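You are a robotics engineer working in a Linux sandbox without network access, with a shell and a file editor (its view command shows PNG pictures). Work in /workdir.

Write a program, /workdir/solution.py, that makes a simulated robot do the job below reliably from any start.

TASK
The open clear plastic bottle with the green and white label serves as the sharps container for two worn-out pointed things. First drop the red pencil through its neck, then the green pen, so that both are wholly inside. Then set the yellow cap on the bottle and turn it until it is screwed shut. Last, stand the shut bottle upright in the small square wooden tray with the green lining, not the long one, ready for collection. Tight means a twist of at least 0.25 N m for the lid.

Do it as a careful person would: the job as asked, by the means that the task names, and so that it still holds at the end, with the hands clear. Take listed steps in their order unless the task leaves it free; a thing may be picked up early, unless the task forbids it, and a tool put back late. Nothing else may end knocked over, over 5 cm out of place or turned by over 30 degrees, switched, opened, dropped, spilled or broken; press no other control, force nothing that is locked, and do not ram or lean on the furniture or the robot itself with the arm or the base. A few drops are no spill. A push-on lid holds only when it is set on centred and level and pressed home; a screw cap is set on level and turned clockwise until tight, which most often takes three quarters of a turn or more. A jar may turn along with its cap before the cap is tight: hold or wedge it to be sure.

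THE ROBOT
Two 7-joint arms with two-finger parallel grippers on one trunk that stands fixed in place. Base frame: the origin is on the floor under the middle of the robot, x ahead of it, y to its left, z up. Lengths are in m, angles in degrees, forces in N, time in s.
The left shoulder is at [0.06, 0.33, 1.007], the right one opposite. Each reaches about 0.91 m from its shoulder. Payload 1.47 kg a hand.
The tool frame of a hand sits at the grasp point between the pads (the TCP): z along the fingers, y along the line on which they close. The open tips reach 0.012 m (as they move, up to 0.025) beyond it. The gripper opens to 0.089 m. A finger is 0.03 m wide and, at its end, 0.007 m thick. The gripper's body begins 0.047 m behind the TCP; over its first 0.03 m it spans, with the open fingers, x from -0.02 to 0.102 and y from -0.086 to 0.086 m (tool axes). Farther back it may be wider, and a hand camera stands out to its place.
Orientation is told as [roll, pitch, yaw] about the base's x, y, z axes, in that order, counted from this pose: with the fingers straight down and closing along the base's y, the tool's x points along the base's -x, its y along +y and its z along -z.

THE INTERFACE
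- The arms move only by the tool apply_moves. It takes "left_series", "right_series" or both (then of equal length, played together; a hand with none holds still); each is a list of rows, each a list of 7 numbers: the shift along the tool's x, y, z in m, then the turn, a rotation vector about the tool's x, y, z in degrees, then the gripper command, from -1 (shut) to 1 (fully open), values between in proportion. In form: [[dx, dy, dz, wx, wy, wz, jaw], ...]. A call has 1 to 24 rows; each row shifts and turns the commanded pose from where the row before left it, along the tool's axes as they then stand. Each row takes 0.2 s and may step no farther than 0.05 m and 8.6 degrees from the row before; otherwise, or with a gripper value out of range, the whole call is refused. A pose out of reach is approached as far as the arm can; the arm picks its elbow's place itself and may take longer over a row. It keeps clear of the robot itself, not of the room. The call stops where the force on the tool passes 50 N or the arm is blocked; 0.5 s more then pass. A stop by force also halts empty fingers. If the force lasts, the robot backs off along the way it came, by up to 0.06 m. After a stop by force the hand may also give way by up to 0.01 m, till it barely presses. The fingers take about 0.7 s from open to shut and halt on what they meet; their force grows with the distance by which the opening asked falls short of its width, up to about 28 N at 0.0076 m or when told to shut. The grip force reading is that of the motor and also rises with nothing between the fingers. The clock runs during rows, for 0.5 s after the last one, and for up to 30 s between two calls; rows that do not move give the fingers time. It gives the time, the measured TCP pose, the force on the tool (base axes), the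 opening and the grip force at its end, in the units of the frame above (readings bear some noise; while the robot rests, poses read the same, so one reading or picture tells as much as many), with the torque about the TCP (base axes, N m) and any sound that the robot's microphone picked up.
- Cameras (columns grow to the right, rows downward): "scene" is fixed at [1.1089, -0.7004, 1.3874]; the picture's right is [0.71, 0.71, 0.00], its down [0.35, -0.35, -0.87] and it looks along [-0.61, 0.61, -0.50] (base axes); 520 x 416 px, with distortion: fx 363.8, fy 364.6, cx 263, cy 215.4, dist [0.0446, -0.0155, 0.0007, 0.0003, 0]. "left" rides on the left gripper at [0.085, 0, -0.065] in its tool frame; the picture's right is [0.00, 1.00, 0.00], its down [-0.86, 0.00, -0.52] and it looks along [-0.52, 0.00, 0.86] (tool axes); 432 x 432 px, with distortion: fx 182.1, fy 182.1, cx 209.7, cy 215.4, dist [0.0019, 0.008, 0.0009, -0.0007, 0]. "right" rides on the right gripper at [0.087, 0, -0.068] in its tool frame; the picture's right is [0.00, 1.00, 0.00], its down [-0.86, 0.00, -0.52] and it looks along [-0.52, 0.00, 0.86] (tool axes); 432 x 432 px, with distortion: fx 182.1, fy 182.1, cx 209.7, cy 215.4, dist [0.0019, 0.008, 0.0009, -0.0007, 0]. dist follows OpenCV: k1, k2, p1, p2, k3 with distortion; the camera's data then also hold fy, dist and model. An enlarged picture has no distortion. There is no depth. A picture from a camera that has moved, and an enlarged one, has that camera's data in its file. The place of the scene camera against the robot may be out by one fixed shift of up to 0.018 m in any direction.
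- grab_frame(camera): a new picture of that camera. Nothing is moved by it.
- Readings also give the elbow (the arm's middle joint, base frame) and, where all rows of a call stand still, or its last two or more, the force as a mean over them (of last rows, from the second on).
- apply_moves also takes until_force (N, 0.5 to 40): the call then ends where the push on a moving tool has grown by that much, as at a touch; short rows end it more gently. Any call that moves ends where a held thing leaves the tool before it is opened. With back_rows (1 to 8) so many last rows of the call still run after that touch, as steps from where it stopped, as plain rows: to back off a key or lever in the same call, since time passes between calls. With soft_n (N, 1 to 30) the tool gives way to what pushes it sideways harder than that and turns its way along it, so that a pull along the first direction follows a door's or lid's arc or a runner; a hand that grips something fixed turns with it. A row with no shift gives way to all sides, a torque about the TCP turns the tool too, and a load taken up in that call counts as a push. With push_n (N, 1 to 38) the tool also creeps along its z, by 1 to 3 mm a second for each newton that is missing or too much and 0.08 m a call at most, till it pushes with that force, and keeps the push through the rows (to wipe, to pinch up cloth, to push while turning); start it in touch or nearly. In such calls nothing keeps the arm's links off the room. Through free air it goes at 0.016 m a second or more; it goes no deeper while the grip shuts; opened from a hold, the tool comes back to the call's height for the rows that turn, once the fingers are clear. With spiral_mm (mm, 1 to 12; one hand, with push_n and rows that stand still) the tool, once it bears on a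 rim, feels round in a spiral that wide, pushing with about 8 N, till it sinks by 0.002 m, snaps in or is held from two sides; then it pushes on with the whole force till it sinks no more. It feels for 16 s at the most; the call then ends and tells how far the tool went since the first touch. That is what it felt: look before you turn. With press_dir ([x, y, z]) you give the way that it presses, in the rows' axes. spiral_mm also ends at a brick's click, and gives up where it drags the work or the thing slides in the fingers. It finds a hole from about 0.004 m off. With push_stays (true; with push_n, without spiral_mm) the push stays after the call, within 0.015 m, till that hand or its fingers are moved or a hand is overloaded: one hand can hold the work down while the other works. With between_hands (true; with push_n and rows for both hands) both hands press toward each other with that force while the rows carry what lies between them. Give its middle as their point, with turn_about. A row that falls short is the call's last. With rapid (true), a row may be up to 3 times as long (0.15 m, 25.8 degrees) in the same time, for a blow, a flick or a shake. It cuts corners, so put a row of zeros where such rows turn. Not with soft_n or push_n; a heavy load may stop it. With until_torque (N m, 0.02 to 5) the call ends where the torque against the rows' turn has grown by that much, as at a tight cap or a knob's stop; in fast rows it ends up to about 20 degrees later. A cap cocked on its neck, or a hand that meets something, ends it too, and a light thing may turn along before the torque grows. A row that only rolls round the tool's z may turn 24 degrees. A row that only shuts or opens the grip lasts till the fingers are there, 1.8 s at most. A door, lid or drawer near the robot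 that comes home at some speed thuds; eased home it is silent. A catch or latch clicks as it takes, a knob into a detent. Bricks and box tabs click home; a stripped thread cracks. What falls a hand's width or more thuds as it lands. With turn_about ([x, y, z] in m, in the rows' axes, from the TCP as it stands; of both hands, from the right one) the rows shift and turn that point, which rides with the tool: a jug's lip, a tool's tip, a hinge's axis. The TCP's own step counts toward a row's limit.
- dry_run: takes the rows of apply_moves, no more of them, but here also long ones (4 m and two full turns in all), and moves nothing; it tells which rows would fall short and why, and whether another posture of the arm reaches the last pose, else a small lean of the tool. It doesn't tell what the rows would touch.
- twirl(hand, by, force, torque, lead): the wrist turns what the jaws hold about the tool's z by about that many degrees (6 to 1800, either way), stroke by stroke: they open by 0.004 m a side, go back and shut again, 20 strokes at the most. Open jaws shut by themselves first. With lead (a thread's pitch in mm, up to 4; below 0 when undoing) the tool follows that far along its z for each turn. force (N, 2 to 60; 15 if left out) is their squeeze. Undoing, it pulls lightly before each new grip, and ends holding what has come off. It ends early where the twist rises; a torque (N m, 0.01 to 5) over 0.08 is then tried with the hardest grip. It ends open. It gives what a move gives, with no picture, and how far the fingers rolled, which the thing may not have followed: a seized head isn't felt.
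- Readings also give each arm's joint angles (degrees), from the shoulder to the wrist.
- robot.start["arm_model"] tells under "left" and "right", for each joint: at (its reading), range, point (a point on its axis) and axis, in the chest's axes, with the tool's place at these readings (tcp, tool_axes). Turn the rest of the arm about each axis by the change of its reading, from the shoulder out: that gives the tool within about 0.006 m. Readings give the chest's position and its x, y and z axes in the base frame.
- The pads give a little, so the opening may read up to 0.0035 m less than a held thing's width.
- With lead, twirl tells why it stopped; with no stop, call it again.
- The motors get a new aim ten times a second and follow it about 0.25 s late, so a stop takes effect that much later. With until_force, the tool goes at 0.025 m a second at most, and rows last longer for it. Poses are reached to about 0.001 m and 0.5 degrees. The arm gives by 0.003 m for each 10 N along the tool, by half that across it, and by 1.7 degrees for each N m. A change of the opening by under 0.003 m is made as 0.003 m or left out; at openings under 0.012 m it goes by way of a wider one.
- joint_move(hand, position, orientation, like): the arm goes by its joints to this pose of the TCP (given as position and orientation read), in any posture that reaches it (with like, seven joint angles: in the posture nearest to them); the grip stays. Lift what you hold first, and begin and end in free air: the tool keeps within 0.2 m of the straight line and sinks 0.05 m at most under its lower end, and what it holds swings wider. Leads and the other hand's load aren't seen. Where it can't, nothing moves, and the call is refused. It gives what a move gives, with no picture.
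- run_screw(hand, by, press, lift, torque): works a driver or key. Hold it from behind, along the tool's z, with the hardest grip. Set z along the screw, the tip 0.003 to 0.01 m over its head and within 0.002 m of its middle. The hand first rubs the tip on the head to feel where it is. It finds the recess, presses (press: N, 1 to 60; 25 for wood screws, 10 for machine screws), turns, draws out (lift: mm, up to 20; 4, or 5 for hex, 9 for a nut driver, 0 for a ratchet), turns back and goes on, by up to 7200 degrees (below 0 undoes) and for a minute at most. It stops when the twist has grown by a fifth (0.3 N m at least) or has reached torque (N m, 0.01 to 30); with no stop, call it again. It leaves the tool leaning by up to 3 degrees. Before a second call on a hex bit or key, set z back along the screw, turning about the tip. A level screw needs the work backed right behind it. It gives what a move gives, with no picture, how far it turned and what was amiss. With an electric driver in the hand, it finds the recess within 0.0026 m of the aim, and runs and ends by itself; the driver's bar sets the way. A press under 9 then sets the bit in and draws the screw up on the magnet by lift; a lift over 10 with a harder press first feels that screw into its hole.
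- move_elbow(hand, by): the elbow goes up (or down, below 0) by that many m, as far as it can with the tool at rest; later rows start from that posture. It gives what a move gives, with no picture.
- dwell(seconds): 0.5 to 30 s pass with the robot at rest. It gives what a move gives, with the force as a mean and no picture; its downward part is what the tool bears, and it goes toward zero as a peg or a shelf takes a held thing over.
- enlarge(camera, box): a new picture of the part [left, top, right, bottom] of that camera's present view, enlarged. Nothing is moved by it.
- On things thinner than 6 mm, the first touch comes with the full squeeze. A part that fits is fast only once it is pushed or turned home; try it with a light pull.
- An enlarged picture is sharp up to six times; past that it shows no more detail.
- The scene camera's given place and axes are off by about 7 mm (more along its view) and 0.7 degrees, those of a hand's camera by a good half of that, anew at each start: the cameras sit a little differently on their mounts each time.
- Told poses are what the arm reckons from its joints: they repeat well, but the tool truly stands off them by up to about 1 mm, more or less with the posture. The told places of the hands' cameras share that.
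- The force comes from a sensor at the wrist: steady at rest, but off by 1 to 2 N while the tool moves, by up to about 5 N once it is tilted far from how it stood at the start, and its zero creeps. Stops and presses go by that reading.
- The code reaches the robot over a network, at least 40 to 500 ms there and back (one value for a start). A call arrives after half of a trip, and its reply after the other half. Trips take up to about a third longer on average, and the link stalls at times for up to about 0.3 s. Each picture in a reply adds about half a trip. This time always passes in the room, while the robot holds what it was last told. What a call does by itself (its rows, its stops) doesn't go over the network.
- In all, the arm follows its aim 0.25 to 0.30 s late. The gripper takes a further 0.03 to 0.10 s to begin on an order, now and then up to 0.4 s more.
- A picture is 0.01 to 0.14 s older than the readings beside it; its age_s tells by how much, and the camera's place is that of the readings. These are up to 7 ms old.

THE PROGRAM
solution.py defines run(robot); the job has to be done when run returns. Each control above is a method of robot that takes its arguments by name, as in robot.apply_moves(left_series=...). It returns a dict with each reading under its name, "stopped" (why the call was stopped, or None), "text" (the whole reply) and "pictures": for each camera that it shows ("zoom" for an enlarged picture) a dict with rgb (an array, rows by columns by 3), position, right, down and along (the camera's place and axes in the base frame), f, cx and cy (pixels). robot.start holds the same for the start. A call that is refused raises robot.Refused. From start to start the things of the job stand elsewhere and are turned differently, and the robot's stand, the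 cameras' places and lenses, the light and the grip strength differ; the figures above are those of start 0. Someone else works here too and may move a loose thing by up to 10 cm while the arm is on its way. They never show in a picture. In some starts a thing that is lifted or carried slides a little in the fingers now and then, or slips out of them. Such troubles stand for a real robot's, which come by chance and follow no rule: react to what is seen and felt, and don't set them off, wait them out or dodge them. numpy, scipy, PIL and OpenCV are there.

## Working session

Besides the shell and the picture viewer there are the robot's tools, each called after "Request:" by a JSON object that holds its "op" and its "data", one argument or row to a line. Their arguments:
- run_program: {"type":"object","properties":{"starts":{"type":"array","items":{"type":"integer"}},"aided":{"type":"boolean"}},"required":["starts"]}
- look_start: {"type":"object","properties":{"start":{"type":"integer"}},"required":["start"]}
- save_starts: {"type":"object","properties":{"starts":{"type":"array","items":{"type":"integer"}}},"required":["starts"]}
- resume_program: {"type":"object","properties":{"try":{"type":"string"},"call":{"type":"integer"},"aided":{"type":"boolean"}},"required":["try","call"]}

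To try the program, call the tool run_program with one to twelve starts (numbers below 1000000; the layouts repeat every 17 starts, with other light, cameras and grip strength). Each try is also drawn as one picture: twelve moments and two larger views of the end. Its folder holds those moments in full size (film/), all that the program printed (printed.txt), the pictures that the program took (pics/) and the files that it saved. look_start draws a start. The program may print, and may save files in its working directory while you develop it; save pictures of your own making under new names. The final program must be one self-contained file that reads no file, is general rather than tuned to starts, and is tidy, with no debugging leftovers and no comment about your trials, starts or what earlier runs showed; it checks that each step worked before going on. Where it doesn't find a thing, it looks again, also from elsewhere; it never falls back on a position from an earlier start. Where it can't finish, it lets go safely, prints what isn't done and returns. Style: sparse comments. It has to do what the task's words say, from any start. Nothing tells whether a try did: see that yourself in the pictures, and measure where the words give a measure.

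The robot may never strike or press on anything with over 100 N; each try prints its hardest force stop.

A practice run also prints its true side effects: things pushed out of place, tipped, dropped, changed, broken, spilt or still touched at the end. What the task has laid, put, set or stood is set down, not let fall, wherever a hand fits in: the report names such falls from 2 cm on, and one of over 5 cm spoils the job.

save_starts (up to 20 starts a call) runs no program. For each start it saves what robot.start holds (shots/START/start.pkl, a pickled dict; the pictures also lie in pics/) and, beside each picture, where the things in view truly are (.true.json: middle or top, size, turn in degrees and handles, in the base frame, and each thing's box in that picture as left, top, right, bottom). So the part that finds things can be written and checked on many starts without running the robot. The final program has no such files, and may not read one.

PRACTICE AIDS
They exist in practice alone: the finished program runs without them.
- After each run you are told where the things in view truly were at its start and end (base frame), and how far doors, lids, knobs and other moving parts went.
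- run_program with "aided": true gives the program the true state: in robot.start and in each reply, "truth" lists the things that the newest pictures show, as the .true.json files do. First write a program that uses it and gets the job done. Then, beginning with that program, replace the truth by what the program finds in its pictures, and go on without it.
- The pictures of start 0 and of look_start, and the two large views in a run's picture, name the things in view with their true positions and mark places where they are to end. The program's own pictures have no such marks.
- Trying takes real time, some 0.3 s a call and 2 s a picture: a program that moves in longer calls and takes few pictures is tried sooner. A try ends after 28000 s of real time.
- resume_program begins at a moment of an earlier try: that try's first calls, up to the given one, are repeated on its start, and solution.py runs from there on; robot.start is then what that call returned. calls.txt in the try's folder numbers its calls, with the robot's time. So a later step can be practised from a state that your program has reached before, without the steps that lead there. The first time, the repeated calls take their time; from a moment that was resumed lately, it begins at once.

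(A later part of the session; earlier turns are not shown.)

```bash
cd /workdir; cat dev/src/p2.py
```

```text
class View:
    """An undistorted picture with its camera's corrected place and its colour maps."""

    def __init__(self, picture, mount, white):
        self.picture = picture
        self.told_axes = np.array([picture[k] for k in ('right', 'down', 'along')], float).T
        self.eye, self.axes = self.camera(mount)
        rgb = cv2.GaussianBlur((picture['rgb'] / white).astype(np.float32), (0, 0), 0.7)
        r, g, b = cv2.split(rgb)
        self.light = np.log(rgb.mean(2) + 6)
        level = np.maximum(r, g) + 8
        self.colour = {'yellow': (np.minimum(r, g) - b - np.maximum(r - 1.4 * g, 0)) / level,
                       'red': (r - g - np.abs(g - b)) / level,
                       'green': (g - np.maximum(r, b)) / level}

    def camera(self, mount):
        return (self.picture['position'] + self.told_axes @ mount[:3],
                self.told_axes @ Rotation.from_rotvec(mount[3:]).as_matrix())

    def project(self, points):
        seen = (points - self.eye) @ self.axes
        depth = np.maximum(seen[..., 2:], 1e-3)
        return self.picture['f'] * seen[..., :2] / depth + [self.picture['cx'], self.picture['cy']]

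    def shows(self, points):
        pixels = self.project(points)
        return np.all((pixels > 1) & (pixels < np.array(self.light.shape[::-1]) - 2), -1)

    def sample(self, image, points):
        """The image's values at a two-dimensional array of points in the room."""
        pixels = self.project(points).astype(np.float32)
        return np.vstack([cv2.remap(image, part, None, cv2.INTER_LINEAR, borderMode=cv2.BORDER_REPLICATE)
                          for part in np.array_split(pixels, len(pixels) // 30000 + 1)])

    def pixel_size(self, point):
        return np.linalg.norm(point - self.eye) / self.picture['f']


def level_grid(area, z, step):
    x, y = np.meshgrid(np.arange(*area[0], step), np.arange(*area[1], step), indexing='ij')
    return np.stack([x, y, np.full_like(x, z)], -1)


def around(point, reach):
    return [(point[0] - reach, point[0] + reach), (point[1] - reach, point[1] + reach)]


def fit_outline(view, image, outline, guess, spans, plane=UP):
    """Fits a flat outline(parameters) -> (points, outward normals) to where the image falls off outward.

    Gives the parameters and the share of the outline that lies on a clear edge.
    """
    guess = np.r_[guess, 0.0]
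    for span in spans:
        points, outward = outline(guess[:-1])
        normals = np.cross(np.cross(plane, outward), points - view.eye)
        normals *= (np.sign((normals * outward).sum(1)) / np.linalg.norm(normals, axis=1))[:, None]
        pixel = view.pixel_size(points[0])
        span = max(span, 2.5 * pixel)
        steps = guess[-1] + np.linspace(span, -span, 61)
        profiles = view.sample(image, points[:, None] + steps[:, None] * normals[:, None])
        rise = ndimage.gaussian_filter1d(np.maximum.accumulate(profiles, 1), 4, axis=1, order=1, mode='nearest')
        edges = points + steps[rise.argmax(1), None] * normals
        weight = np.clip(rise.max(1) / 0.006, 0, 1) * view.shows(points)
        scale = max(span / 6, pixel / 2)

        # The last parameter takes up blur and rounded corners, which swell the outline evenly.
        def misfit(p, start=guess):
            off = ((outline(p[:-1])[0] - edges) * normals).sum(1) + p[-1]
            return np.r_[weight * off / scale, 10 * (p - start), p[-1] / 0.001]

        guess = least_squares(misfit, guess, loss='cauchy', x_scale=0.001).x
    view.swell = guess[-1]  #dbg
    view.share = np.mean((np.abs(misfit(guess)[:len(weight)]) < 2) & (weight > 0.6))  #dbg
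    return guess[:-1], np.mean((np.abs(misfit(guess)[:len(weight)]) < 2) & (weight > 0.6))


def near_arc(view, centres, radius, z, spread, count):
    """Points and outward normals on the camera's side of level circles."""
    facing = bearing(view.eye - centres)
    normals = heading(np.asarray(facing)[..., None] + np.linspace(-spread, spread, count))
    return (centres * [1, 1, 0] + z * UP)[..., None, :] + radius * normals, normals


def fit_round(view, centre, radius, z, spread=88, slack=0.003):
    """The centre of a yellow cylinder's lower edge from its near arc, or None."""
    normals = near_arc(view, centre, radius, z, spread, 45)[1]
    found, share = fit_outline(view, view.colour['yellow'], lambda c: (at(c, z) + radius * normals, normals),
                               centre[:2], (slack, slack / 2, 0.0015, 0.001))
    return at(found, z) if share > 0.5 else None


def ring_scores(view, centres, spared):
    """How well a ring shows at these places; so many fifths of its arc may have something yellow behind them."""
    yellow = view.colour['yellow']
    band = view.sample(yellow, near_arc(view, centres, RING_RADIUS - 0.0005, RING + 0.002, 100, 20)[0])
    beyond = view.sample(yellow, near_arc(view, centres, RING_RADIUS + 0.004, RING - 0.001, 100, 20)[0])
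    contrast = np.sort((band - np.maximum(beyond, 0.05)).reshape(-1, 5, 4).mean(2), 1)
    return (contrast[:, spared:].mean(1) + contrast[:, spared]) / 2


def cap_scores(view, centres):
    yellow = view.colour['yellow']
    face = view.sample(yellow, near_arc(view, centres, 0.6 * CAP_RADIUS, TABLE + CAP_HEIGHT, 160, 9)[0])
    beyond = near_arc(view, centres, CAP_RADIUS + 0.006, TABLE, 165, 12)[0]
    beyond[:, [0, 1, 2, 9, 10, 11], 2] += CAP_HEIGHT
    return (face.mean(1) + face.min(1)) / 2 - np.sort(np.maximum(view.sample(yellow, beyond), 0.05), 1)[:, 6:].mean(1)


def best_place(views, scores, least, area, z, step):
    """Where the views agree most with a yellow pattern and with each other: the best view and the place, or None."""
    grid = level_grid(area, z, step)
    table = np.zeros((len(views),) + grid.shape[:2])
    for view, sheet in zip(views, table):
        size = 2 * int(0.017 / view.pixel_size(grid.mean((0, 1)))) + 3
        close = view.sample(cv2.dilate(view.colour['yellow'], np.ones((size, size))), grid)
        worth = view.shows(grid) & (close > 0.2)
        if worth.any():
            sheet[worth] = np.maximum(scores(view, grid[worth]), 0)
    nearby = ndimage.maximum_filter(table, 2 * int(0.013 / step) + 1, axes=(1, 2))
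    total = (1.2 * table + nearby.sum(0) - nearby) * (table > least)
    index, i, j = np.unravel_index(total.argmax(), total.shape)
    best_place.score = nearby[:, i, j], total.max(), (total * (apart(grid, grid[i, j]) > 0.04)).max()  #dbg
    return (views[index], grid[i, j]) if total.any() else None


def find_ring(views, area, spared=1):
    """The bottle's axis, from the yellow ring on its neck."""
    found = best_place(views, lambda view, centres: ring_scores(view, centres, spared), 0.12, area, RING, 0.0015)
    centre = found and fit_round(*found, RING_RADIUS, RING)
    # The cap, once on, hides the sides of the arc.
    return fit_round(*found, RING_RADIUS, RING, spread=55) if found and centre is None else centre


def find_cap(views, area):
    found = best_place(views, cap_scores, 0.15, area, TABLE, 0.0025)
    return found and fit_round(*found, CAP_RADIUS, TABLE, slack=0.007)


def square(centre, yaw, half, z, count):
    """Points and outward normals along the four sides of a level square."""
    normals = np.repeat(heading(yaw + np.arange(0, 360, 90)), count, 0)
    along = np.tile(np.linspace(-0.75, 0.75, count), 4)[:, None] * np.cross(UP, normals)
    return at(centre, z) + half * (normals + along), normals


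def along_sides(view, colour, places, yaw, half, z):
    points = places[:, None] * [1, 1, 0] + square((0, 0), yaw, half, z, 5)[0]
    return view.sample(view.colour[colour], points).reshape(-1, 4, 5).mean(2)


def rim_contrast(view, places, yaw):
    """How clearly each side of the tray's wooden rim stands out, were the tray at these places."""
    return (along_sides(view, 'yellow', places, yaw, TRAY_HALF + 0.003, TRAY_RIM)
            - along_sides(view, 'yellow', places, yaw, TRAY_HALF + 0.018, TRAY_RIM))


def find_tray(views, area):
    """The middle of the empty small tray: a green square with a wooden rim on all four sides."""
    best = (0.09, None, None, None)
    grid = level_grid(area, TRAY_FLOOR, 0.003).reshape(-1, 3)
    for view in views:
        inside = grid[:, None] + 0.022 * heading(np.arange(0, 360, 45))
        lining = np.sort(view.sample(view.colour['green'], inside), 1)[:, 1]
        places = grid[(lining > 0.05) & view.shows(inside).all(1)]
        for yaw in range(0, 90, 6) if len(places) else ():
            rim = rim_contrast(view, places, yaw)
            green = along_sides(view, 'green', places, yaw, 0.026, TRAY_FLOOR)
            score = np.minimum(rim.min(1), 0.1) + rim.mean(1) / 2 + np.minimum(green.min(1) - 0.1, 0)
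            if score.max() > best[0]:
                best = (score.max(), view, places[score.argmax()], yaw)
    find_tray.dbg = best  #dbg
    _, view, centre, yaw = best
    if view is None:
        return None

    def lining_edge(p):
        points, normals = square(p, np.degrees(p[2] / TRAY_HALF), TRAY_HALF, TRAY_FLOOR, 12)
        points[((view.eye - points) * normals).sum(1) > 0, 2] = TRAY_RIM
        return points, normals

    found, share = fit_outline(view, view.colour['green'], lining_edge, np.r_[centre[:2], np.radians(yaw) * TRAY_HALF],
                               (0.005, 0.003, 0.002))
    return at(found, TRAY_FLOOR) if share > 0.6 else None


def behind_bottle(view, points, bottle):
    """Which points the bottle's labelled body stands in front of."""
    hidden = np.zeros(points.shape[:-1], bool)
    for z in np.arange(TABLE + 0.04, TABLE + 0.14, 0.015):
        crossing = points + (view.eye - points) * (z - points[..., 2:]) / (view.eye[2] - points[..., 2:])
        hidden |= np.linalg.norm((crossing - bottle)[..., :2], axis=-1) < BOTTLE_RADIUS + 0.008
    return hidden


def bands(view, stick, origin, axes, extent, angles, bottle=None):
    """The likeliest places of a stick's coloured band in the plane of two axes: score, middle and direction."""
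    step, half = 0.0015, (stick.band[1] - stick.band[0]) / 2
    grid = origin + level_grid(extent, 0, step)[..., :2] @ axes
    colour = view.sample(view.colour[stick.colour], grid)
    thin = cv2.morphologyEx(cv2.GaussianBlur(colour, (0, 0), 0.8), cv2.MORPH_TOPHAT,
                            cv2.getStructuringElement(cv2.MORPH_ELLIPSE, (15, 15)))
    thin = np.clip(np.minimum(thin - 0.05, 2 * colour) / 0.22, 0, 1) * view.shows(grid)
    if bottle is not None:
        thin *= ~behind_bottle(view, grid, bottle)
    size = int((half + 0.015) / step)
    offsets = np.stack(np.mgrid[-size:size + 1, -size:size + 1], -1) * step
    scores = []
    for angle in angles:
        along, across = (np.abs(offsets @ heading(angle + a)[:2]) for a in (0, 90))
        band = (along < half) & (across < 0.002)
        flanks = (along < half) & (across > 0.009) & (across < 0.02)
        ends = (along > half + 0.003) & (along < half + 0.012) & (across < 0.002)
        kernel = band / band.sum() - 2 * flanks / flanks.sum() - 0.3 * ends / ends.sum()
        scores.append(cv2.filter2D(thin, -1, kernel.astype(np.float32), borderType=cv2.BORDER_CONSTANT))
    score, angle = np.max(scores, 0), np.array(angles)[np.argmax(scores, 0)]

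    def edge(p):
        along, across = (heading(np.degrees(p[2] / half) + a)[:2] @ axes for a in (0, 90))
        run = np.linspace(-0.95, 0.95, 24)[:, None] * half * along
        cut = np.linspace(-0.4, 0.4, 3)[:, None] * stick.radius * across
        points = np.vstack([run + stick.radius * across, run - stick.radius * across, cut + half * along, cut - half * along])
        return origin + p[:2] @ axes + points, np.repeat([across, -across, along, -along], [24, 24, 3, 3], 0)

    for _ in range(4):
        peak = np.unravel_index(score.argmax(), score.shape)
        if score[peak] < 0.25:
            return
        guess = np.r_[axes @ (grid[peak] - origin), np.radians(angle[peak]) * half]
        p = fit_outline(view, view.colour[stick.colour], edge, guess, (0.004, 0.002), np.cross(*axes))[0]
        yield score[peak], origin + p[:2] @ axes, heading(np.degrees(p[2] / half))[:2] @ axes
        score[np.linalg.norm(grid - grid[peak], axis=-1) < 0.04] = 0


def pointedness(view, stick, middle, way):
    """How much the stick's two ends look as they should if it points this way; about 1 if they do."""
    tip = middle + sum(stick.band) / 2 * way

    def ridge(image, start, end):
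        line = tip - np.linspace(start, end, 8)[:, None] * way
        strip = view.sample(image, line + np.array([0, -0.01, 0.01])[:, None, None] * np.cross(UP, way)).mean(1)
        return strip[0] - strip[1:].mean()

    if not view.shows(np.array([tip - 0.008 * way, tip - stick.band[1] * way])).all():
        return 0
    if stick is PENCIL:
        red = view.colour['red']
        return (ridge(view.colour['yellow'], 0.005, 0.012) + ridge(red, 0.164, 0.17) - ridge(red, 0.153, 0.159)
                - max(ridge(red, -0.012, 0.004), 0)) / 0.3
    return (ridge(view.light, 0.008, 0.017) - ridge(view.light, 0.045, 0.051)) / 0.6


def lies_free(view, stick, middle, way):
    """The share of the band that has the same plain ground on both sides."""
    line = middle + np.linspace(-0.5, 0.5, 20)[:, None] * (stick.band[1] - stick.band[0]) * way
    flanks = line + np.array([-0.021, -0.013, 0.013, 0.021])[:, None, None] * np.cross(UP, way)
    plain = np.ptp(view.sample(view.light, flanks), axis=0) < 0.8
    return np.mean(plain & (view.sample(view.colour[stick.colour], flanks).max(0) < 0.17))


def find_lying(views, area, stick, bottle, last_tip=None):
    """The tip of a stick that lies on the table and the way it points, or None."""
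    best, found = 0.8, None
    find_lying.dbg = []  #dbg
    for view in views:
        for score, middle, way in bands(view, stick, (TABLE + stick.radius) * UP, np.eye(3)[:2], area,
                                        range(0, 180, 4), bottle):
            score -= max(0.8 - lies_free(view, stick, middle, way), 0)
            for way in (way, -way):
                tip, cue = middle + sum(stick.band) / 2 * way, pointedness(view, stick, middle, way)
                if last_tip is not None and apart(tip, last_tip) < 0.015:
                    cue = max(cue, 0.5)
                find_lying.dbg.append((round(float(score), 2), round(float(cue), 2)))  #dbg
                if cue > 0.3 and score + 0.4 * min(cue, 1.2) > best:
                    best, found = score + 0.4 * min(cue, 1.2), (tip, way)
    return found


def shades(view, grid):
    """Brightness and colours on a grid, scaled so that on the bare table they change by under 1 a step."""
    return [view.sample(image, grid) / limit
            for image, limit in ((view.light, 0.06), (view.colour['green'], 0.025), (view.colour['yellow'], 0.03))]


def front_edge(views):
    """How far ahead the table begins."""
    grid = level_grid([(0.33, 0.6), (-0.45, 0.45)], TABLE, 0.0025)
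    change = 0
    for view in views:
        slopes = [ndimage.gaussian_filter(shade, 2, order=(1, 0)) for shade in shades(view, grid)]
        change += (np.clip(slopes, -0.25, 0.25) * view.shows(grid)).mean(2)
    front_edge.dbg = np.linalg.norm(change, axis=0)  #dbg
    return grid[np.linalg.norm(change, axis=0).argmax(), 0, 0]


def bare_reach(views, area):
    """A grid on the table and how far the table is bare about each of its points."""
    step = 0.0025
    grid = level_grid(area, TABLE, step)
    bare = np.zeros(grid.shape[:2], bool)
    for view in views:
        slope = np.max([ndimage.gaussian_gradient_magnitude(shade, 1.2) for shade in shades(view, grid)], 0)
        bare |= ndimage.binary_erosion((slope < 1) & view.shows(grid), iterations=3)
    return grid, (ndimage.distance_transform_edt(bare) + 3) * step
```

```bash
cd /workdir; head -c 29000 dev/src/p4.py
```

```text
def hand_outline(point, yaw, gap):
    """Circles (centre, radius) that cover a hand pointing down, as seen from above."""
    ahead, aside = heading(yaw), (gap / 2 + 0.022) * heading(yaw + 90)
    return [(point, 0.05), (point - 0.075 * ahead, 0.035), (point + 0.03 * ahead, 0.03),
            (point + aside, 0.025), (point - aside, 0.025)]


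def holder_outline(point, approach):
    """The same for a hand that comes at the point from the side."""
    return [(point - back * heading(approach), radius)
            for back, radius in ((0, 0.05), (0.04, 0.085), (0.12, 0.06), (0.2, 0.06), (0.28, 0.06))]


def room(these, those):
    return np.min([apart(a, b) - r - s for a, r in these for b, s in those], 0)


def raised(q, height):
    return q + [0, 0, height, 0, 0, 0]


def at_height(q, z):
    return np.r_[q[:2], z, q[3:]]


def drawn_back(q, distance):
    return q - np.r_[distance * tool_axes(q)[:, 2], 0, 0, 0]


class Job:
    def __init__(self, robot):
        self.rig = Rig(robot)
        self.bottle = None
        self.tray = None
        self.views = []
        self.front = None
        self.taken_from = {}
        self.aimed_by = {}
        self.variant = 0

    # Getting about

    def way_out(self, hand):
        """Poses that take a hand clear of what it was working on."""
        q, stops = self.rig.pose(hand), []
        level = np.hypot(*q[4:]) > 60
        if level and q[2] < MOUTH and apart(q, self.bottle) < 0.11:
            q = np.r_[q[:3] - (0.12 - apart(q, self.bottle)) * heading(bearing(q[4:])), q[3:]]
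            stops.append(q)
        clear = LEVEL_TRAVEL if level else TRAVEL
        return stops + [at_height(q, clear)] if q[2] < clear - 0.005 else stops

    def park(self, hand):
        rig = self.rig
        point = np.array([0.42, 0.43 * SIDE[hand], TRAVEL + 0.1])
        turned = rig.pose(hand)[3] - rig.outward(hand, rig.position(hand))
        rig.move(hand, *self.way_out(hand), pose(point, rig.outward(hand, point) + np.clip(turned, 30, 330)))

    def arrive(self, routes, **options):
        stopped = self.rig.play(routes, **options)
        if stopped:
            raise Trouble(stopped)

    def travel(self, hand, *stops, **options):
        self.arrive({hand: stops}, **options)

    def lower(self, hand, q, force=3, step=0.005):
        """Moves slowly to the pose or to the first touch; gives by how much it stopped short in height."""
        self.rig.move(hand, q, step=step, until_force=force)
        return self.rig.position(hand)[2] - q[2]

    def check_grip(self, hand, name):
        least, most = GRIP_WIDTHS[name]
        if not least < self.rig.gap(hand) < most:
            raise Trouble(f'the {name} is not in the fingers')

    def take(self, hand, name, q):
        """Comes down along the fingers to the pose and shuts them."""
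        rig = self.rig
        self.travel(hand, drawn_back(q, 0.02))
        if self.lower(hand, q, 4) > 0.003:
            raise Trouble(f'the fingers met something on their way to the {name}')
        rig.move(hand, q, q)
        rig.grip(hand, 0.0)
        self.taken_from[hand] = rig.pose(hand)
        note('took', name, rig.gap(hand), rig.pose(hand) - q, rig.state[hand + '_wrist_force'])  #dbg
        self.check_grip(hand, name)

    def let_go(self):
        """Sets down what the hands hold where it was taken from, opens them and parks them."""
        rig = self.rig
        while self.taken_from:
            hand, q = self.taken_from.popitem()
            if rig.gap(hand) > 0.003:
                if apart(rig.position(hand), q) > 0.01:
                    lifted = raised(q, 0.035)
                    if q[2] > RING:
                        rig.move(hand, at_height(rig.pose(hand), lifted[2]), lifted, step=0.025)
                    else:
                        rig.move(hand, *self.way_out(hand), at_height(q, LEVEL_TRAVEL), lifted)
                self.lower(hand, raised(q, -0.002))
        for hand in sorted(HANDS, key=lambda h: -rig.position(h)[2]):
            rig.grip(hand, min(rig.gap(hand) + 0.03, FULL_GAP))
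            self.park(hand)

    # Finding things

    def survey(self, finder=bool):
        """Looks the table over with both hands, from more and more places, until finder(views) finds its thing."""
        rig, views, bottle = self.rig, [], None
        for x, y, z, yaw in LOOKOUTS:
            rig.play({h: self.way_out(h) + 2 * [rig.upright(h, np.array([x, y * SIDE[h], z]), yaw * SIDE[h])]
                      for h in HANDS})
            views = self.views = views + [rig.panorama(h) for h in HANDS]
            if len(views) < 4 + 2 * self.variant:
                continue
            self.front = self.front or front_edge(views)
            bottle = find_ring(views, WORK_AREA, spared=0)
            note('survey', bottle, best_place.score)  #dbg
            if bottle is not None:
                self.bottle = bottle
                found = finder(views)
                if found is not None:
                    return found
        if bottle is None:
            raise Trouble('the bottle was not found')
        return None

    def find(self, name, finder):
        """Where the last survey shows a thing; if it does not, a new one is made."""
        found = finder(self.views) if self.views else None
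        if found is None:
            found = self.survey(finder)
        if found is None:
            raise Trouble(f'the {name} was not found')
        return found

    def find_near(self, hand, name, finder, guess, size):
        """A close look for a thing; gives the view and the thing's place."""
        for reach in (0.012, 0.028):
            view = self.rig.look(hand, guess, size + reach)
            found = finder([view], around(guess, reach))
            note('near', hand, name, reach, found, getattr(best_place, 'score', 0), getattr(view, 'share', 0), getattr(view, 'swell', 0))  #dbg
            if found is not None:
                return view, found
        raise Trouble(f'the {name} was no longer where it had been seen')

    def sight_ring(self, hand, viewpoint):
        """Looks at the neck from viewpoint(bottle); gives the view and the ring's middle."""
        for _ in range(3):
            q = viewpoint(self.bottle)
            self.travel(hand, q, q)
            view, found = self.find_near(hand, 'bottle', find_ring, self.bottle, RING_RADIUS + 0.004)
            moved, self.bottle = apart(found, self.bottle), found
            if moved < 0.011:
                return view, found
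        raise Trouble('the bottle would not be found twice in one place')

    def check_bottle(self, hand, viewpoint, tolerance):
        before = self.bottle
        if apart(self.sight_ring(hand, viewpoint)[1], before) > tolerance:
            raise Trouble('the bottle has been moved')

    def over_neck(self, hand, turned):
        def viewpoint(bottle):
            q = self.rig.within_reach(hand, pose(at(bottle, TRAVEL), self.rig.outward(hand, bottle) + turned))
            return np.r_[bottle - (TRAVEL - RING) * tool_axes(q)[:, 2], q[3:]]
        return viewpoint

    def approach(self, hand, point):
        """The heading along which this hand comes at the point from the side."""
        far = np.clip((apart(point, self.rig.shoulder[hand]) - 0.8) / 0.08, 0, 1)
        return self.rig.outward(hand, point) - SIDE[hand] * (45 - 25 * far)

    def beside_neck(self, hand):
        """The viewpoint from which this hand watches the other one work at the neck."""
        def viewpoint(bottle):
            way = self.approach(OTHER[hand], bottle) - 90 * SIDE[hand]
            out = self.rig.outward(hand, bottle - 0.12 * heading(way))
            way = out + SIDE[hand] * max(SIDE[hand] * wrap(way - out), 18)
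            return self.rig.viewpoint(hand, bottle - 0.24 * heading(way) + (0.14 + 0.015 * self.variant) * UP,
                                      way, 46, way)
        return viewpoint

    def measure_neck(self, hand):
        """Finds the bottle's axis from three sides, which also corrects the hand's camera."""
        first, second = np.add((240, 60)[::SIDE[hand]], 30 * self.variant)
        sights = [self.sight_ring(hand, self.over_neck(hand, first))]
        self.rig.roll(hand, self.rig.pose(hand)[3] + second - first)
        sights += [self.sight_ring(hand, self.over_neck(hand, second)), self.sight_ring(hand, self.beside_neck(hand))]
        found = self.rig.calibrate(hand, sights)
        if found is None:
            raise Trouble('the sights of the bottle disagree')
        self.bottle = found

    # Holding and carrying the bottle

    def neck_grasp(self, hand, place, goal):
        """The pose that holds the neck at this place, leaning outward far enough to reach bottle and goal."""
        rig = self.rig
        toward = rig.outward(hand, max(goal, self.bottle, key=lambda p: apart(p, rig.shoulder[hand])))
        lean = 12
        while lean < 50 and max(rig.stretch(hand, pose(at(p, MOUTH + 0.035), 0, lean, toward))
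                                for p in (goal, self.bottle)) > 0.62:
            lean += 2
        q = pose(at(place, RING), toward + 180, lean, toward)
        return drawn_back(q, 0.016)

    def bottle_hand(self, goal):
        """Chooses the hand that carries the bottle to the goal, and gets it ready."""
        rig = self.rig
        hand = min(HANDS, key=lambda h: max(apart(p, rig.shoulder[h]) for p in (goal, self.bottle)))
        self.park(OTHER[hand])
        rig.set_gap(hand, 0.06)
        if not rig.sightings[hand]:
            self.measure_neck(hand)
            self.park(hand)
        return hand

    def move_bottle(self, hand, goal):
        """Takes the bottle by its neck, carries it low to the goal and stands it there."""
        rig = self.rig
        q = self.neck_grasp(hand, self.bottle, goal)
        offset = q - np.r_[self.bottle, 0, 0, 0]
        self.check_bottle(hand, lambda bottle: drawn_back(offset + np.r_[bottle, 0, 0, 0], 0.06), 0.025)
        self.take(hand, 'neck', offset + np.r_[self.bottle, 0, 0, 0])
        held = self.taken_from[hand]
        q = offset + np.r_[at(goal, RING + goal[2] - TABLE), 0, 0, 0]
        over = at_height(q, held[2] + 0.032)
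        self.travel(hand, at_height(held, over[2]), over, over, step=0.025)
        self.check_grip(hand, 'neck')
        short = self.lower(hand, raised(q, -0.005), step=0.004) - 0.005
        note('set down', short, rig.gap(hand), rig.pose(hand) - q, rig.state[hand + '_wrist_force'])  #dbg
        self.check_grip(hand, 'neck')
        if not -0.003 < short < 0.008:
            raise Trouble('the bottle did not come down at the height of its place')
        del self.taken_from[hand]
        rig.grip(hand, 0.06)
        self.bottle = at(goal, RING)
        self.check_bottle(hand, lambda bottle: drawn_back(offset + np.r_[bottle, 0, 0, 0], 0.07), 0.012)

    def hold_bottle(self, hand, watcher=None):
        """Grips the bottle's body from the side; a watching hand makes sure that it stays where it is meanwhile."""
        rig = self.rig

        def beside(back, z=TABLE + 0.115):
            toward = self.approach(hand, self.bottle)
            return pose(at(self.bottle - back * heading(toward), z), rig.unwound(hand, self.bottle, toward), 70, toward)

        rig.set_gap(hand, FULL_GAP)
        self.travel(hand, *self.way_out(hand), beside(0.13, LEVEL_TRAVEL))
        for back, tolerance in ((0.13, 0.02), (0.07, 0.008), (0.008, 0.008)):
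            if watcher:
                self.check_bottle(watcher, self.beside_neck(watcher), tolerance)
            self.travel(hand, beside(back), step=0.04 if back > 0.05 else 0.015)
        rig.move(hand, beside(0.008), beside(0.008))
        rig.grip(hand, 0.054)
        note('hold', rig.gap(hand), rig.state[hand + '_wrist_force'])  #dbg
        self.check_grip(hand, 'bottle')

    def suits_capping(self, places, cap):
        """Whether one hand could hold the bottle at these places while the other fetches the cap and turns it."""
        hand = self.rig.nearer(cap)
        held = holder_outline(places, self.approach(OTHER[hand], places))
        free = np.max([room(hand_outline(cap, yaw, 0.05), held) for yaw, _ in self.cap_yaws(hand, cap)], 0)
        return ((free > 0.005) & (np.abs(apart(places, self.rig.shoulder[hand]) - 0.5) < 0.135)
                & (apart(places, self.rig.shoulder[OTHER[hand]]) < 0.82))

    def make_room(self, suits):
        """Stands the bottle on a bare place that suits the next step, unless its own does."""
        if suits(self.bottle):
            return
        self.survey()
        grid, bare = bare_reach(self.views, WORK_AREA)
        grid, bare = grid[::2, ::2].reshape(-1, 3), bare[::2, ::2].ravel()
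        places = grid[(bare > BOTTLE_RADIUS + 0.01) & (grid[:, 0] > self.front + 0.06)]
        margin = 0.012 * heading(np.arange(0, 360, 60))[:, None]
        places = places[suits(places + margin).all(0)]
        if not len(places):
            raise Trouble('there is no bare place for the bottle')
        cost = apart(places, self.bottle) + np.maximum(self.front + MID_TABLE - places[:, 0], 0) / 2
        cap = find_cap(self.views, WORK_AREA)
        if cap is not None:
            cost += 0.3 * ~self.suits_capping(places + margin, cap).all(0)
        goal = places[cost.argmin()]
        note('relocate', self.bottle, goal, len(places))  #dbg
        hand = self.bottle_hand(goal)
        self.move_bottle(hand, goal)
        self.park(hand)

    # The pencil and the pen

    def stick_finder(self, stick):
        return lambda views: find_lying(views, WORK_AREA, stick, self.bottle)

    def stick_grasp(self, hand, tip, way, near=None):
        """The pose that pinches a lying stick, with its point toward the hand's camera."""
        point = at(tip - STICK_GRIP * way, TABLE + PINCH_HEIGHT)
        out, yaw = self.rig.outward(hand, point), bearing(way) + 180
        turned = (yaw - out) % 360 if near is None else near + wrap(yaw - near) - out
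        return pose(point, out + np.clip(turned, 11, 349))

    def turning_pose(self, hand, q):
        """Where the hand can take a stick from this grasp, low over the table, with room to turn it; or None."""
        rig, bottle = self.rig, [(self.bottle, BOTTLE_RADIUS)]
        middle = self.front + MID_TABLE
        places = level_grid([(middle - 0.06, middle + 0.03), (-0.46, 0.47)], q[2] + 0.03, 0.02).reshape(-1, 3)
        out = rig.outward(hand, places)
        yaws = out + np.clip(q[3] - out, 15, 345)
        shares = np.linspace(0, 1, 15)[:, None]
        path, turns = q[:3] + shares[..., None] * (places - q[:3]), q[3] + shares * (yaws - q[3])
        stick = [(path + along * heading(turns), 0.005) for along in (0.06, 0.09)]
        clear = room(hand_outline(path, turns, 0.01) + stick, bottle)
        suits = ((clear.min(0) > np.minimum(clear[0], 0.017) - 0.002) & (apart(places, self.bottle) > 0.16)
                 & (room(holder_outline(places, self.approach(hand, places)), bottle) > 0.02)
                 & (apart(places, rig.shoulder[hand]) < 0.68) & (SIDE[hand] * (places - self.bottle)[:, 1] > 0.03))
        cost = apart(places, q) + apart(places, self.bottle) / 2 + 2 * np.abs(places[:, 0] - middle)
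        best = np.where(suits, cost, np.inf).argmin()
        return pose(places[best], yaws[best]) if suits[best] else None

    def stick_hand(self, tip, way):
        def awkward(hand):
            q, shoulder = self.stick_grasp(hand, tip, way), self.rig.shoulder[hand]
            beyond = max(apart(q, shoulder) - 0.705, apart(self.bottle, shoulder) - 0.87, 0)
            return beyond, self.turning_pose(hand, q) is None, hand == 'left'
        return min(HANDS, key=awkward)

    def pick_stick(self, stick):
        """Grips the stick, the other hand waiting by the bottle; gives the hand that holds it."""
        rig = self.rig
        tip, way = self.find(stick.name, self.stick_finder(stick))

        def suits(bottle, margin=0.01):
            return room(hand_outline(tip - STICK_GRIP * way, bearing(-way), 0.03), [(bottle, BOTTLE_RADIUS)]) > margin

        self.make_room(suits)
        hand = self.stick_hand(tip, way)
        watcher, q = OTHER[hand], self.stick_grasp(hand, tip, way)
        self.park(hand)
        if rig.sightings[watcher]:
            self.sight_ring(watcher, self.beside_neck(watcher))
        else:
            self.measure_neck(watcher)
        rig.set_gap(hand, 0.03)
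        self.travel(watcher, raised(rig.swung_aside(watcher, 30), 0.05))
        self.travel(hand, at_height(q, TRAVEL + 0.1), at_height(q, TRAVEL))
        for height, radius, tolerance in ((0.13, 0.2, 0.025), (0.045, 0.11, 0.015)):
            if not suits(self.bottle, 0):
                raise Trouble(f'the {stick.name} lies too near the bottle')
            self.travel(hand, raised(q, height))
            middle = tip - stick.length / 2 * way
            found = find_lying([rig.look(hand, middle, radius)], around(middle, 0.13), stick, self.bottle, tip)
            note('stick', stick.name, found, find_lying.dbg[:4])  #dbg
            if found is None or apart(found[0], tip) > tolerance or found[1] @ way < 0.97:
                raise Trouble(f'the {stick.name} was no longer where it had been seen')
            tip, way = found
            q = self.stick_grasp(hand, tip, way, near=q[3])
        self.take(hand, stick.name, q)
        return hand

    def level_stick(self, hand, stick):
        """Turns the held stick point down, low over the middle of the table, where a fall does least harm."""
        rig = self.rig
        held = rig.pose(hand)
        q = self.turning_pose(hand, held)
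        if q is None:
            q = at_height(held, TRAVEL)
        self.travel(hand, at_height(held, q[2]), q, step=0.03)
        toward = self.approach(hand, q)
        level = pose(q[:3] + 0.1 * UP, rig.unwound(hand, q, toward), 90, toward)
        rig.roll(hand, level[3])
        self.check_grip(hand, stick.name)
        self.travel(hand, level)

    def sight_stick(self, hand, stick, tip, way):
        """The other hand's sight of the neck and of the held stick: its tip and direction in the tool's frame."""
        rig = self.rig
        self.check_grip(hand, stick.name)
        origin, axes = rig.position(hand), rig.axes(hand)
        centre = origin + axes @ (tip - sum(stick.band) / 2 * way)
        view = rig.look(OTHER[hand], 0.6 * centre + 0.4 * self.bottle, 0.125)
        plane = np.array([axes @ way, axes @ np.cross(way, [0, 1, 0])])
        for found in bands(view, stick, centre, plane, [(-0.15, 0.15), (-0.05, 0.05)], range(-30, 31, 2)):
            middle, way = axes.T @ (found[1] - origin), axes.T @ found[2]
            pinched = middle - middle[0] / way[0] * way
            note('held', round(float(found[0]), 2), view.share, middle + sum(stick.band) / 2 * way, way, pinched)  #dbg
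            if 0 < pinched[2] < 0.03:
                # Where the finger hides part of the band, the stick may seem higher than it can be.
                length = max(middle[0] / way[0] + sum(stick.band) / 2, STICK_GRIP)
                return find_ring([view], around(self.bottle, 0.01)), pinched + length * way, way
        raise Trouble(f'the {stick.name} was not seen in the fingers')

    def insert(self, stick):
        """Feeds the stick into the neck, watched by the other hand, and lets it go."""
        rig = self.rig
        hand = self.pick_stick(stick)
        watcher = OTHER[hand]
        tip, way = np.array([STICK_GRIP, 0, PINCH_HEIGHT - stick.radius]), np.array([1.0, 0, 0])

        def over_mouth(height, aside=0.0):
            toward = self.approach(hand, self.bottle)
            q = pose(self.bottle, rig.unwound(hand, self.bottle, toward), 90 - bearing(way[::2]), toward)
            q[:3] = at(self.bottle, MOUTH + height) + aside - tool_axes(q) @ tip
            return q

        self.level_stick(hand, stick)
        aside = -0.11 * heading(self.approach(hand, self.bottle))
        aside[0] = max(aside[0], self.front + MID_TABLE - 0.02 - self.bottle[0])
        waiting = at_height(over_mouth(0, aside), TABLE + 0.156)
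        self.arrive({hand: [at_height(waiting, rig.position(hand)[2]), waiting, waiting],
                     watcher: 2 * [self.beside_neck(watcher)(self.bottle)]})
        ring, tip, way = self.sight_stick(hand, stick, tip, way)
        note('ring', ring, self.bottle)  #dbg
        if ring is None or apart(ring, self.bottle) > 0.005:
            self.check_bottle(watcher, self.beside_neck(watcher), 0.02)
        self.aimed_by[stick] = hand
        self.travel(hand, over_mouth(0.028, 0.42 * aside), over_mouth(0.026), *2 * [over_mouth(0.008)], step=0.048)
        short = self.lower(hand, over_mouth(-0.05), 2.5)
        ring, tip, way = self.sight_stick(hand, stick, tip, way)
        point, along = rig.position(hand) + rig.axes(hand) @ tip, rig.axes(hand) @ way
        through = point + along * (MOUTH - point[2]) / along[2]
        note('inserted', short, ring, self.bottle, point, through)  #dbg
        if short > 0.03 or apart(through, self.bottle if ring is None else ring) > 0.011:
            raise Trouble(f'the {stick.name} did not enter the neck')
        del self.taken_from[hand]
        # The blow of the falling stick can topple the light bottle.
        try:
            self.hold_bottle(watcher)
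        except Trouble as trouble:
            print(f'The bottle is not held for the {stick.name}: {trouble}.')
        rig.grip(hand, 0.04)
        rig.move(hand, *self.way_out(hand), raised(rig.pose(hand), 0.1))
        rig.grip(watcher, FULL_GAP)
        self.travel(watcher, *self.way_out(watcher))

    def sticks_out(self, hand, stick):
        view = self.rig.look(hand, at(self.bottle, MOUTH), 0.1)
        across = np.linspace(-0.012, 0.012, 25)[:, None] * heading(bearing(self.bottle - view.eye) + 90)
        above = at(self.bottle, MOUTH + 0.004) + np.linspace(0, 0.012, 6)[:, None, None] * UP
        shown = view.sample(view.colour[stick.colour], above + across).mean(0)
        note('after', shown.max(), np.median(shown))  #dbg
        return shown.max() - max(np.median(shown), 0) > 0.15

    def drop_in(self, stick):
        if stick in self.aimed_by and self.survey(self.stick_finder(stick)) is None:
            print(f'The {stick.name} left the fingers at the mouth and is not on the table; it is taken to be inside.')
            self.park(self.aimed_by[stick])
        else:
            self.aimed_by.pop(stick, None)
            self.insert(stick)
        watcher = OTHER[self.aimed_by[stick]]
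        self.check_bottle(watcher, self.beside_neck(watcher), 0.015)
        if self.sticks_out(watcher, stick):
            raise Trouble(f'the {stick.name} sticks out of the neck')

    # The cap

    def cap_yaws(self, hand, cap):
        """The yaws at which both fingers find bare table beside the cap, each with its margin."""
        grid, bare = bare_reach(self.views, around(cap, 0.09))
        yaws = self.rig.outward(hand, cap) + np.arange(60, 331, 10)
        spots = cap + 0.037 * heading(yaws[:, None] + [-90, 90])
        margins = np.minimum(ndimage.map_coordinates(bare, ((spots - grid[0, 0]) / 0.0025).T[:2], order=1).min(0), 0.018)
        return [(yaw, margin) for yaw, margin in zip(yaws, margins) if margin > margins.max() - 0.005]

    def cap_yaw(self, hand, cap):
        """The yaw that keeps the hand clear of the bottle and leaves the wrist a long stroke."""
        held = holder_outline(self.bottle, self.approach(OTHER[hand], self.bottle))
        out = self.rig.outward(hand, self.bottle)
        liked = out + 300 - 80 * self.variant
        note('cap yaws', [(round(y), round(m * 1e3), round(1e3 * room(hand_outline(cap, y, 0.05), held))) for y, m in self.cap_yaws(hand, cap)])  #dbg
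        return max((min(room(hand_outline(cap, yaw, 0.05), held), 0.03) + margin - abs(yaw - liked) / 30000, yaw)
                   for yaw, margin in self.cap_yaws(hand, cap) if 20 < yaw - out < 340)[1]

    def pick_cap(self, hand, cap, yaw):
        """Grips the cap; gives the middle of its lower edge, from the TCP."""
        rig = self.rig
        self.travel(hand, *self.way_out(hand), pose(at(cap, TRAVEL), yaw))
        for height in (0.16, 0.07):
            held = holder_outline(self.bottle, self.approach(OTHER[hand], self.bottle))
            if room(hand_outline(cap, yaw, 0.05), held) < -0.003:
                raise Trouble('the cap lies too near the bottle')
            q = pose(at(cap, TABLE + height), yaw)
            self.travel(hand, q, q)
            before, cap = cap, self.find_near(hand, 'cap', find_cap, cap, CAP_RADIUS + 0.008)[1]
            if apart(cap, before) > 0.02:
                raise Trouble('the cap has been moved')
        self.take(hand, 'cap', pose(at(cap, TABLE + 0.0275), yaw))
        guess = at(rig.position(hand), TABLE)
        view = rig.look(hand, guess + 0.006 * UP, 0.028)
        found = fit_round(view, guess, CAP_RADIUS, TABLE, spread=70)
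        note('held cap', found is not None and rig.axes(hand).T @ (found - rig.position(hand)), view.share, view.swell, rig.axes(hand).T @ (cap - rig.position(hand)))  #dbg
        if found is None:
            raise Trouble('the cap sits badly in the fingers')
        return found - rig.position(hand)

    def cap_depth(self, hand):
        """How far the held cap's lower edge is below the mouth."""
        return MOUTH - self.rig.position(hand)[2] + self.taken_from[hand][2] - TABLE

    def seat_cap(self, hand, offset):
        rig = self.rig
        q = pose(at(self.bottle, MOUTH + 0.008) - offset, rig.pose(hand)[3])
        above = raised(q, 0.015)
        self.travel(hand, at_height(rig.pose(hand), above[2]), above, step=0.048)
        for spiral in (3, 4.5):
            self.travel(hand, q, q)
            self.lower(hand, raised(q, -0.019), step=0.002)
            note('seated', self.cap_depth(hand), rig.position(hand) - q[:3], rig.state[hand + '_wrist_force'])  #dbg
            self.check_grip(hand, 'cap')
            if self.cap_depth(hand) < 0.0052:
                self.turn_cap(hand, 0, 3, push_n=8, spiral_mm=spiral)
                note('spiral', self.cap_depth(hand), rig.position(hand) - q[:3], rig.state['stopped'])  #dbg
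            if self.cap_depth(hand) > 0.0045:
                return
        raise Trouble('the cap did not go over the neck')

    def turn_cap(self, hand, degrees, rows, **options):
        reply = self.rig.call('apply_moves', **{hand + '_series': [[0, 0, 0, 0, 0, degrees, -1]] * rows}, **options)
        note('turn', np.round(self.rig.pose(hand), 4), round(self.cap_depth(hand), 4), self.rig.state[hand + '_wrist_force'], self.rig.state[hand + '_ft_torque'], self.rig.gap(hand), (reply['stopped'] or '')[:60])  #dbg
        self.check_grip(hand, 'cap')
        return reply['stopped']

    def stroke(self, hand):
        """How far the wrist can still turn the cap; where it has run out, it takes the cap anew."""
        rig = self.rig
        if rig.wound(hand) < -160:
            rig.grip(hand, 0.045)
            rig.roll(hand, rig.pose(hand)[3] + 230)
            rig.grip(hand, 0.0)
            self.check_grip(hand, 'cap')
        return rig.wound(hand) + 167

    def tighten(self, hand):
        """Runs the cap down till it gets stiff, then goes on in small steps and reads the twist at rest."""
        rig = self.rig
        idle, seated = rig.state[hand + '_ft_torque'][2], rig.pose(hand)
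        for _ in range(8):
            if not self.turn_cap(hand, 5, int(min(self.stroke(hand) / 5, 24)), push_n=4, until_torque=0.1):
                continue
            twists = []
            while len(twists) < 14 and (len(twists) < 3 or twists[-1] > 0.08):
                self.stroke(hand)
                self.turn_cap(hand, 3, 1)
                twists.append(rig.state[hand + '_ft_torque'][2] - idle)
                if twists[-1] > 0.15 and rig.position(hand)[2] > seated[2] - 0.0012:
                    rig.roll(hand, seated[3])
                    raise Trouble('the cap sits askew on the neck')
                # A twist that grows no more means that the bottle turns along.
                if twists[-1] > TIGHT or len(twists) > 6 and min(twists[-3:]) > TIGHT_ENOUGH:
                    return
        if rig.position(hand)[2] < seated[2] - 0.0012:
            del self.taken_from[hand]
        raise Trouble('the cap would not get tight')

    def screw_cap_on(self):
        rig = self.rig
        cap = self.find('cap', lambda views: find_cap(views, WORK_AREA))
        self.make_room(lambda places: self.suits_capping(places, cap))
        hand = rig.nearer(cap)
        self.park(hand)
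        self.hold_bottle(OTHER[hand], watcher=hand)
        yaw = self.cap_yaw(hand, cap)
        rig.set_gap(hand, 0.05)
        # Neck and cap are measured at the same yaw, so that what is amiss with the camera cancels out.
        self.travel(hand, pose(at(self.bottle, TRAVEL + 0.03), yaw))
        self.sight_ring(hand, lambda bottle: pose(at(bottle, MOUTH + 0.04), yaw))
      
```

```bash
cd /workdir; tail -c +29001 dev/src/p4.py; cat dev/ed.py
```

```text
  self.seat_cap(hand, self.pick_cap(hand, cap, yaw))
        self.tighten(hand)
        del self.taken_from[hand]
        rig.grip(hand, 0.055)
        rig.move(hand, *self.way_out(hand))
        rig.grip(OTHER[hand], FULL_GAP)
        self.park(OTHER[hand])

    # The tray

    def tray_elsewhere(self, views):
        tray = find_tray(views, around(self.tray, 0.15))
        return tray is not None and apart(tray, self.tray) > 0.025

    def stand_in_tray(self):
        rig = self.rig
        if self.tray is not None:
            self.survey()
            if apart(self.bottle, self.tray) < 0.015 and not self.tray_elsewhere(self.views):
                return
        tray = self.find('tray', lambda views: find_tray(views, WORK_AREA))
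        hand = self.bottle_hand(tray)
        q = at_height(drawn_back(self.neck_grasp(hand, tray, tray), 0.05), TRAVEL)
        self.travel(hand, *self.way_out(hand), q, q)
        self.tray = self.find_near(hand, 'tray', find_tray, tray, 0.06)[1]
        self.move_bottle(hand, self.tray)
        if self.tray_elsewhere([rig.look(hand, self.tray, 0.2)]):
            raise Trouble('the tray has been moved')
        self.park(hand)

    def persist(self, name, step):
        """Tries a step till it is done, with more patience for things that slip than for other troubles."""
        slips = others = 0
        while slips < MOST_SLIPS and others < MOST_TROUBLES:
            # After a trouble the looks are taken from somewhat other places.
            self.variant = others % 3
            try:
                step()
                note('DONE', name)  #dbg
                return True
            except (Trouble, self.rig.robot.Refused) as trouble:
                print(f'Could not {name}: {trouble}.')
                note('TROUBLE', name, trouble)  #dbg
            slipped = any(self.rig.gap(hand) < 0.003 for hand in self.taken_from)
            slips, others = slips + slipped, others + (not slipped)
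            self.let_go()
            self.views = []
        return False

    def run(self):
        steps = [('drop the pencil in', lambda: self.drop_in(PENCIL)), ('drop the pen in', lambda: self.drop_in(PEN)),
                 ('screw the cap on', self.screw_cap_on), ('stand the bottle in the tray', self.stand_in_tray)]
        for done, (name, step) in enumerate(steps):
            if not self.persist(name, step):
                print('Not done:', ', '.join(name for name, _ in steps[done:]) + '.')
                return


def run(robot):
    Job(robot).run()
def sub(path, pairs):
    path='/workdir/dev/src/'+path; s=open(path).read()
    for a,b in pairs:
        assert s.count(a)==1,(path,a,s.count(a))
        s=s.replace(a,b)
    open(path,'w').write(s)
def between(path,a,b,new):
    path='/workdir/dev/src/'+path; s=open(path).read(); i=s.index(a); j=s.index(b,i) if b else len(s)
    open(path,'w').write(s[:i]+new+s[j:])
```

```bash
cd /workdir; cp dev/src/p4.py dev/p4_v5.py; cp dev/src/p3.py dev/p3_v5.py; cp dev/src/p2.py dev/p2_v5.py; ls; ls runs 2>/dev/null | tail -30; cat dev/lg.py; cat dev/pic.py; cat dev/src/x_cap.py; cat dev/sum.sh
```

```text
dev
pics
runs
shots
solution.py
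start0
018_start24
018_start56
018_start57
018_start66
018_start67
018_start68
018_start69
018_start70
019_start71
019_start72
019_start73
019_start74
019_start75
019_start76
019_start77
019_start78
019_start79
019_start80
019_start81
019_start82
020_start24
020_start28
020_start51
020_start53
020_start56
020_start57
020_start58
020_start77
020_start78
020_start79
import sys,re
f=sys.argv[1]; a=float(sys.argv[2]) if len(sys.argv)>2 else 0; b=float(sys.argv[3]) if len(sys.argv)>3 else 1e9; allm=len(sys.argv)>4
for l in open(f'/workdir/runs/{f}/log.txt'):
    t=float(l.split('#')[0])
    if not a<=t<=b: continue
    if ' move ' in l and not allm and l.strip().endswith(']'): continue
    print(re.sub(r'\s+',' ',l.replace('array','').replace('np.float32','').replace('np.float64',''))[:230])
import sys,glob,subprocess
# pic.py RUN call call ... : montage of the zoom pictures taken at these call numbers
run=sys.argv[1]; calls=[l.split() for l in open(f'/workdir/runs/{run}/calls.txt')]
en=[int(c[0]) for c in calls if c[0].isdigit() and c[-1]=='enlarge']; fs=sorted(glob.glob(f'/workdir/runs/{run}/pics/*_zoom.png'))
sel=[fs[en.index(int(c))] for c in sys.argv[2:]]; print(sel)
subprocess.run(['python3','/workdir/dev/mont.py',str(min(len(sel),3)),'400','0.8']+sel)


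def run(robot):
    job = Job(robot)
    job.survey()
    job.measure_neck('left')
    job.persist('screw the cap on', job.screw_cap_on) and job.persist('stand the bottle in the tray', job.stand_in_tray)
for d in runs/$1_start*; do echo "${d#runs/}: short $(grep -c SHORT $d/log.txt) hold $(grep ' hold ' $d/log.txt | cut -d' ' -f3 | tr '\n' ' ') spirals $(grep -c ' spiral ' $d/log.txt) twist $(grep ' turn ' $d/log.txt | tail -1 | sed 's/.*, \([-0-9.]*\)\] .*/\1/') near-miss $(grep ' near ' $d/log.txt | grep -c None) last: $(tail -1 $d/log.txt | cut -c1-60)"; done
```

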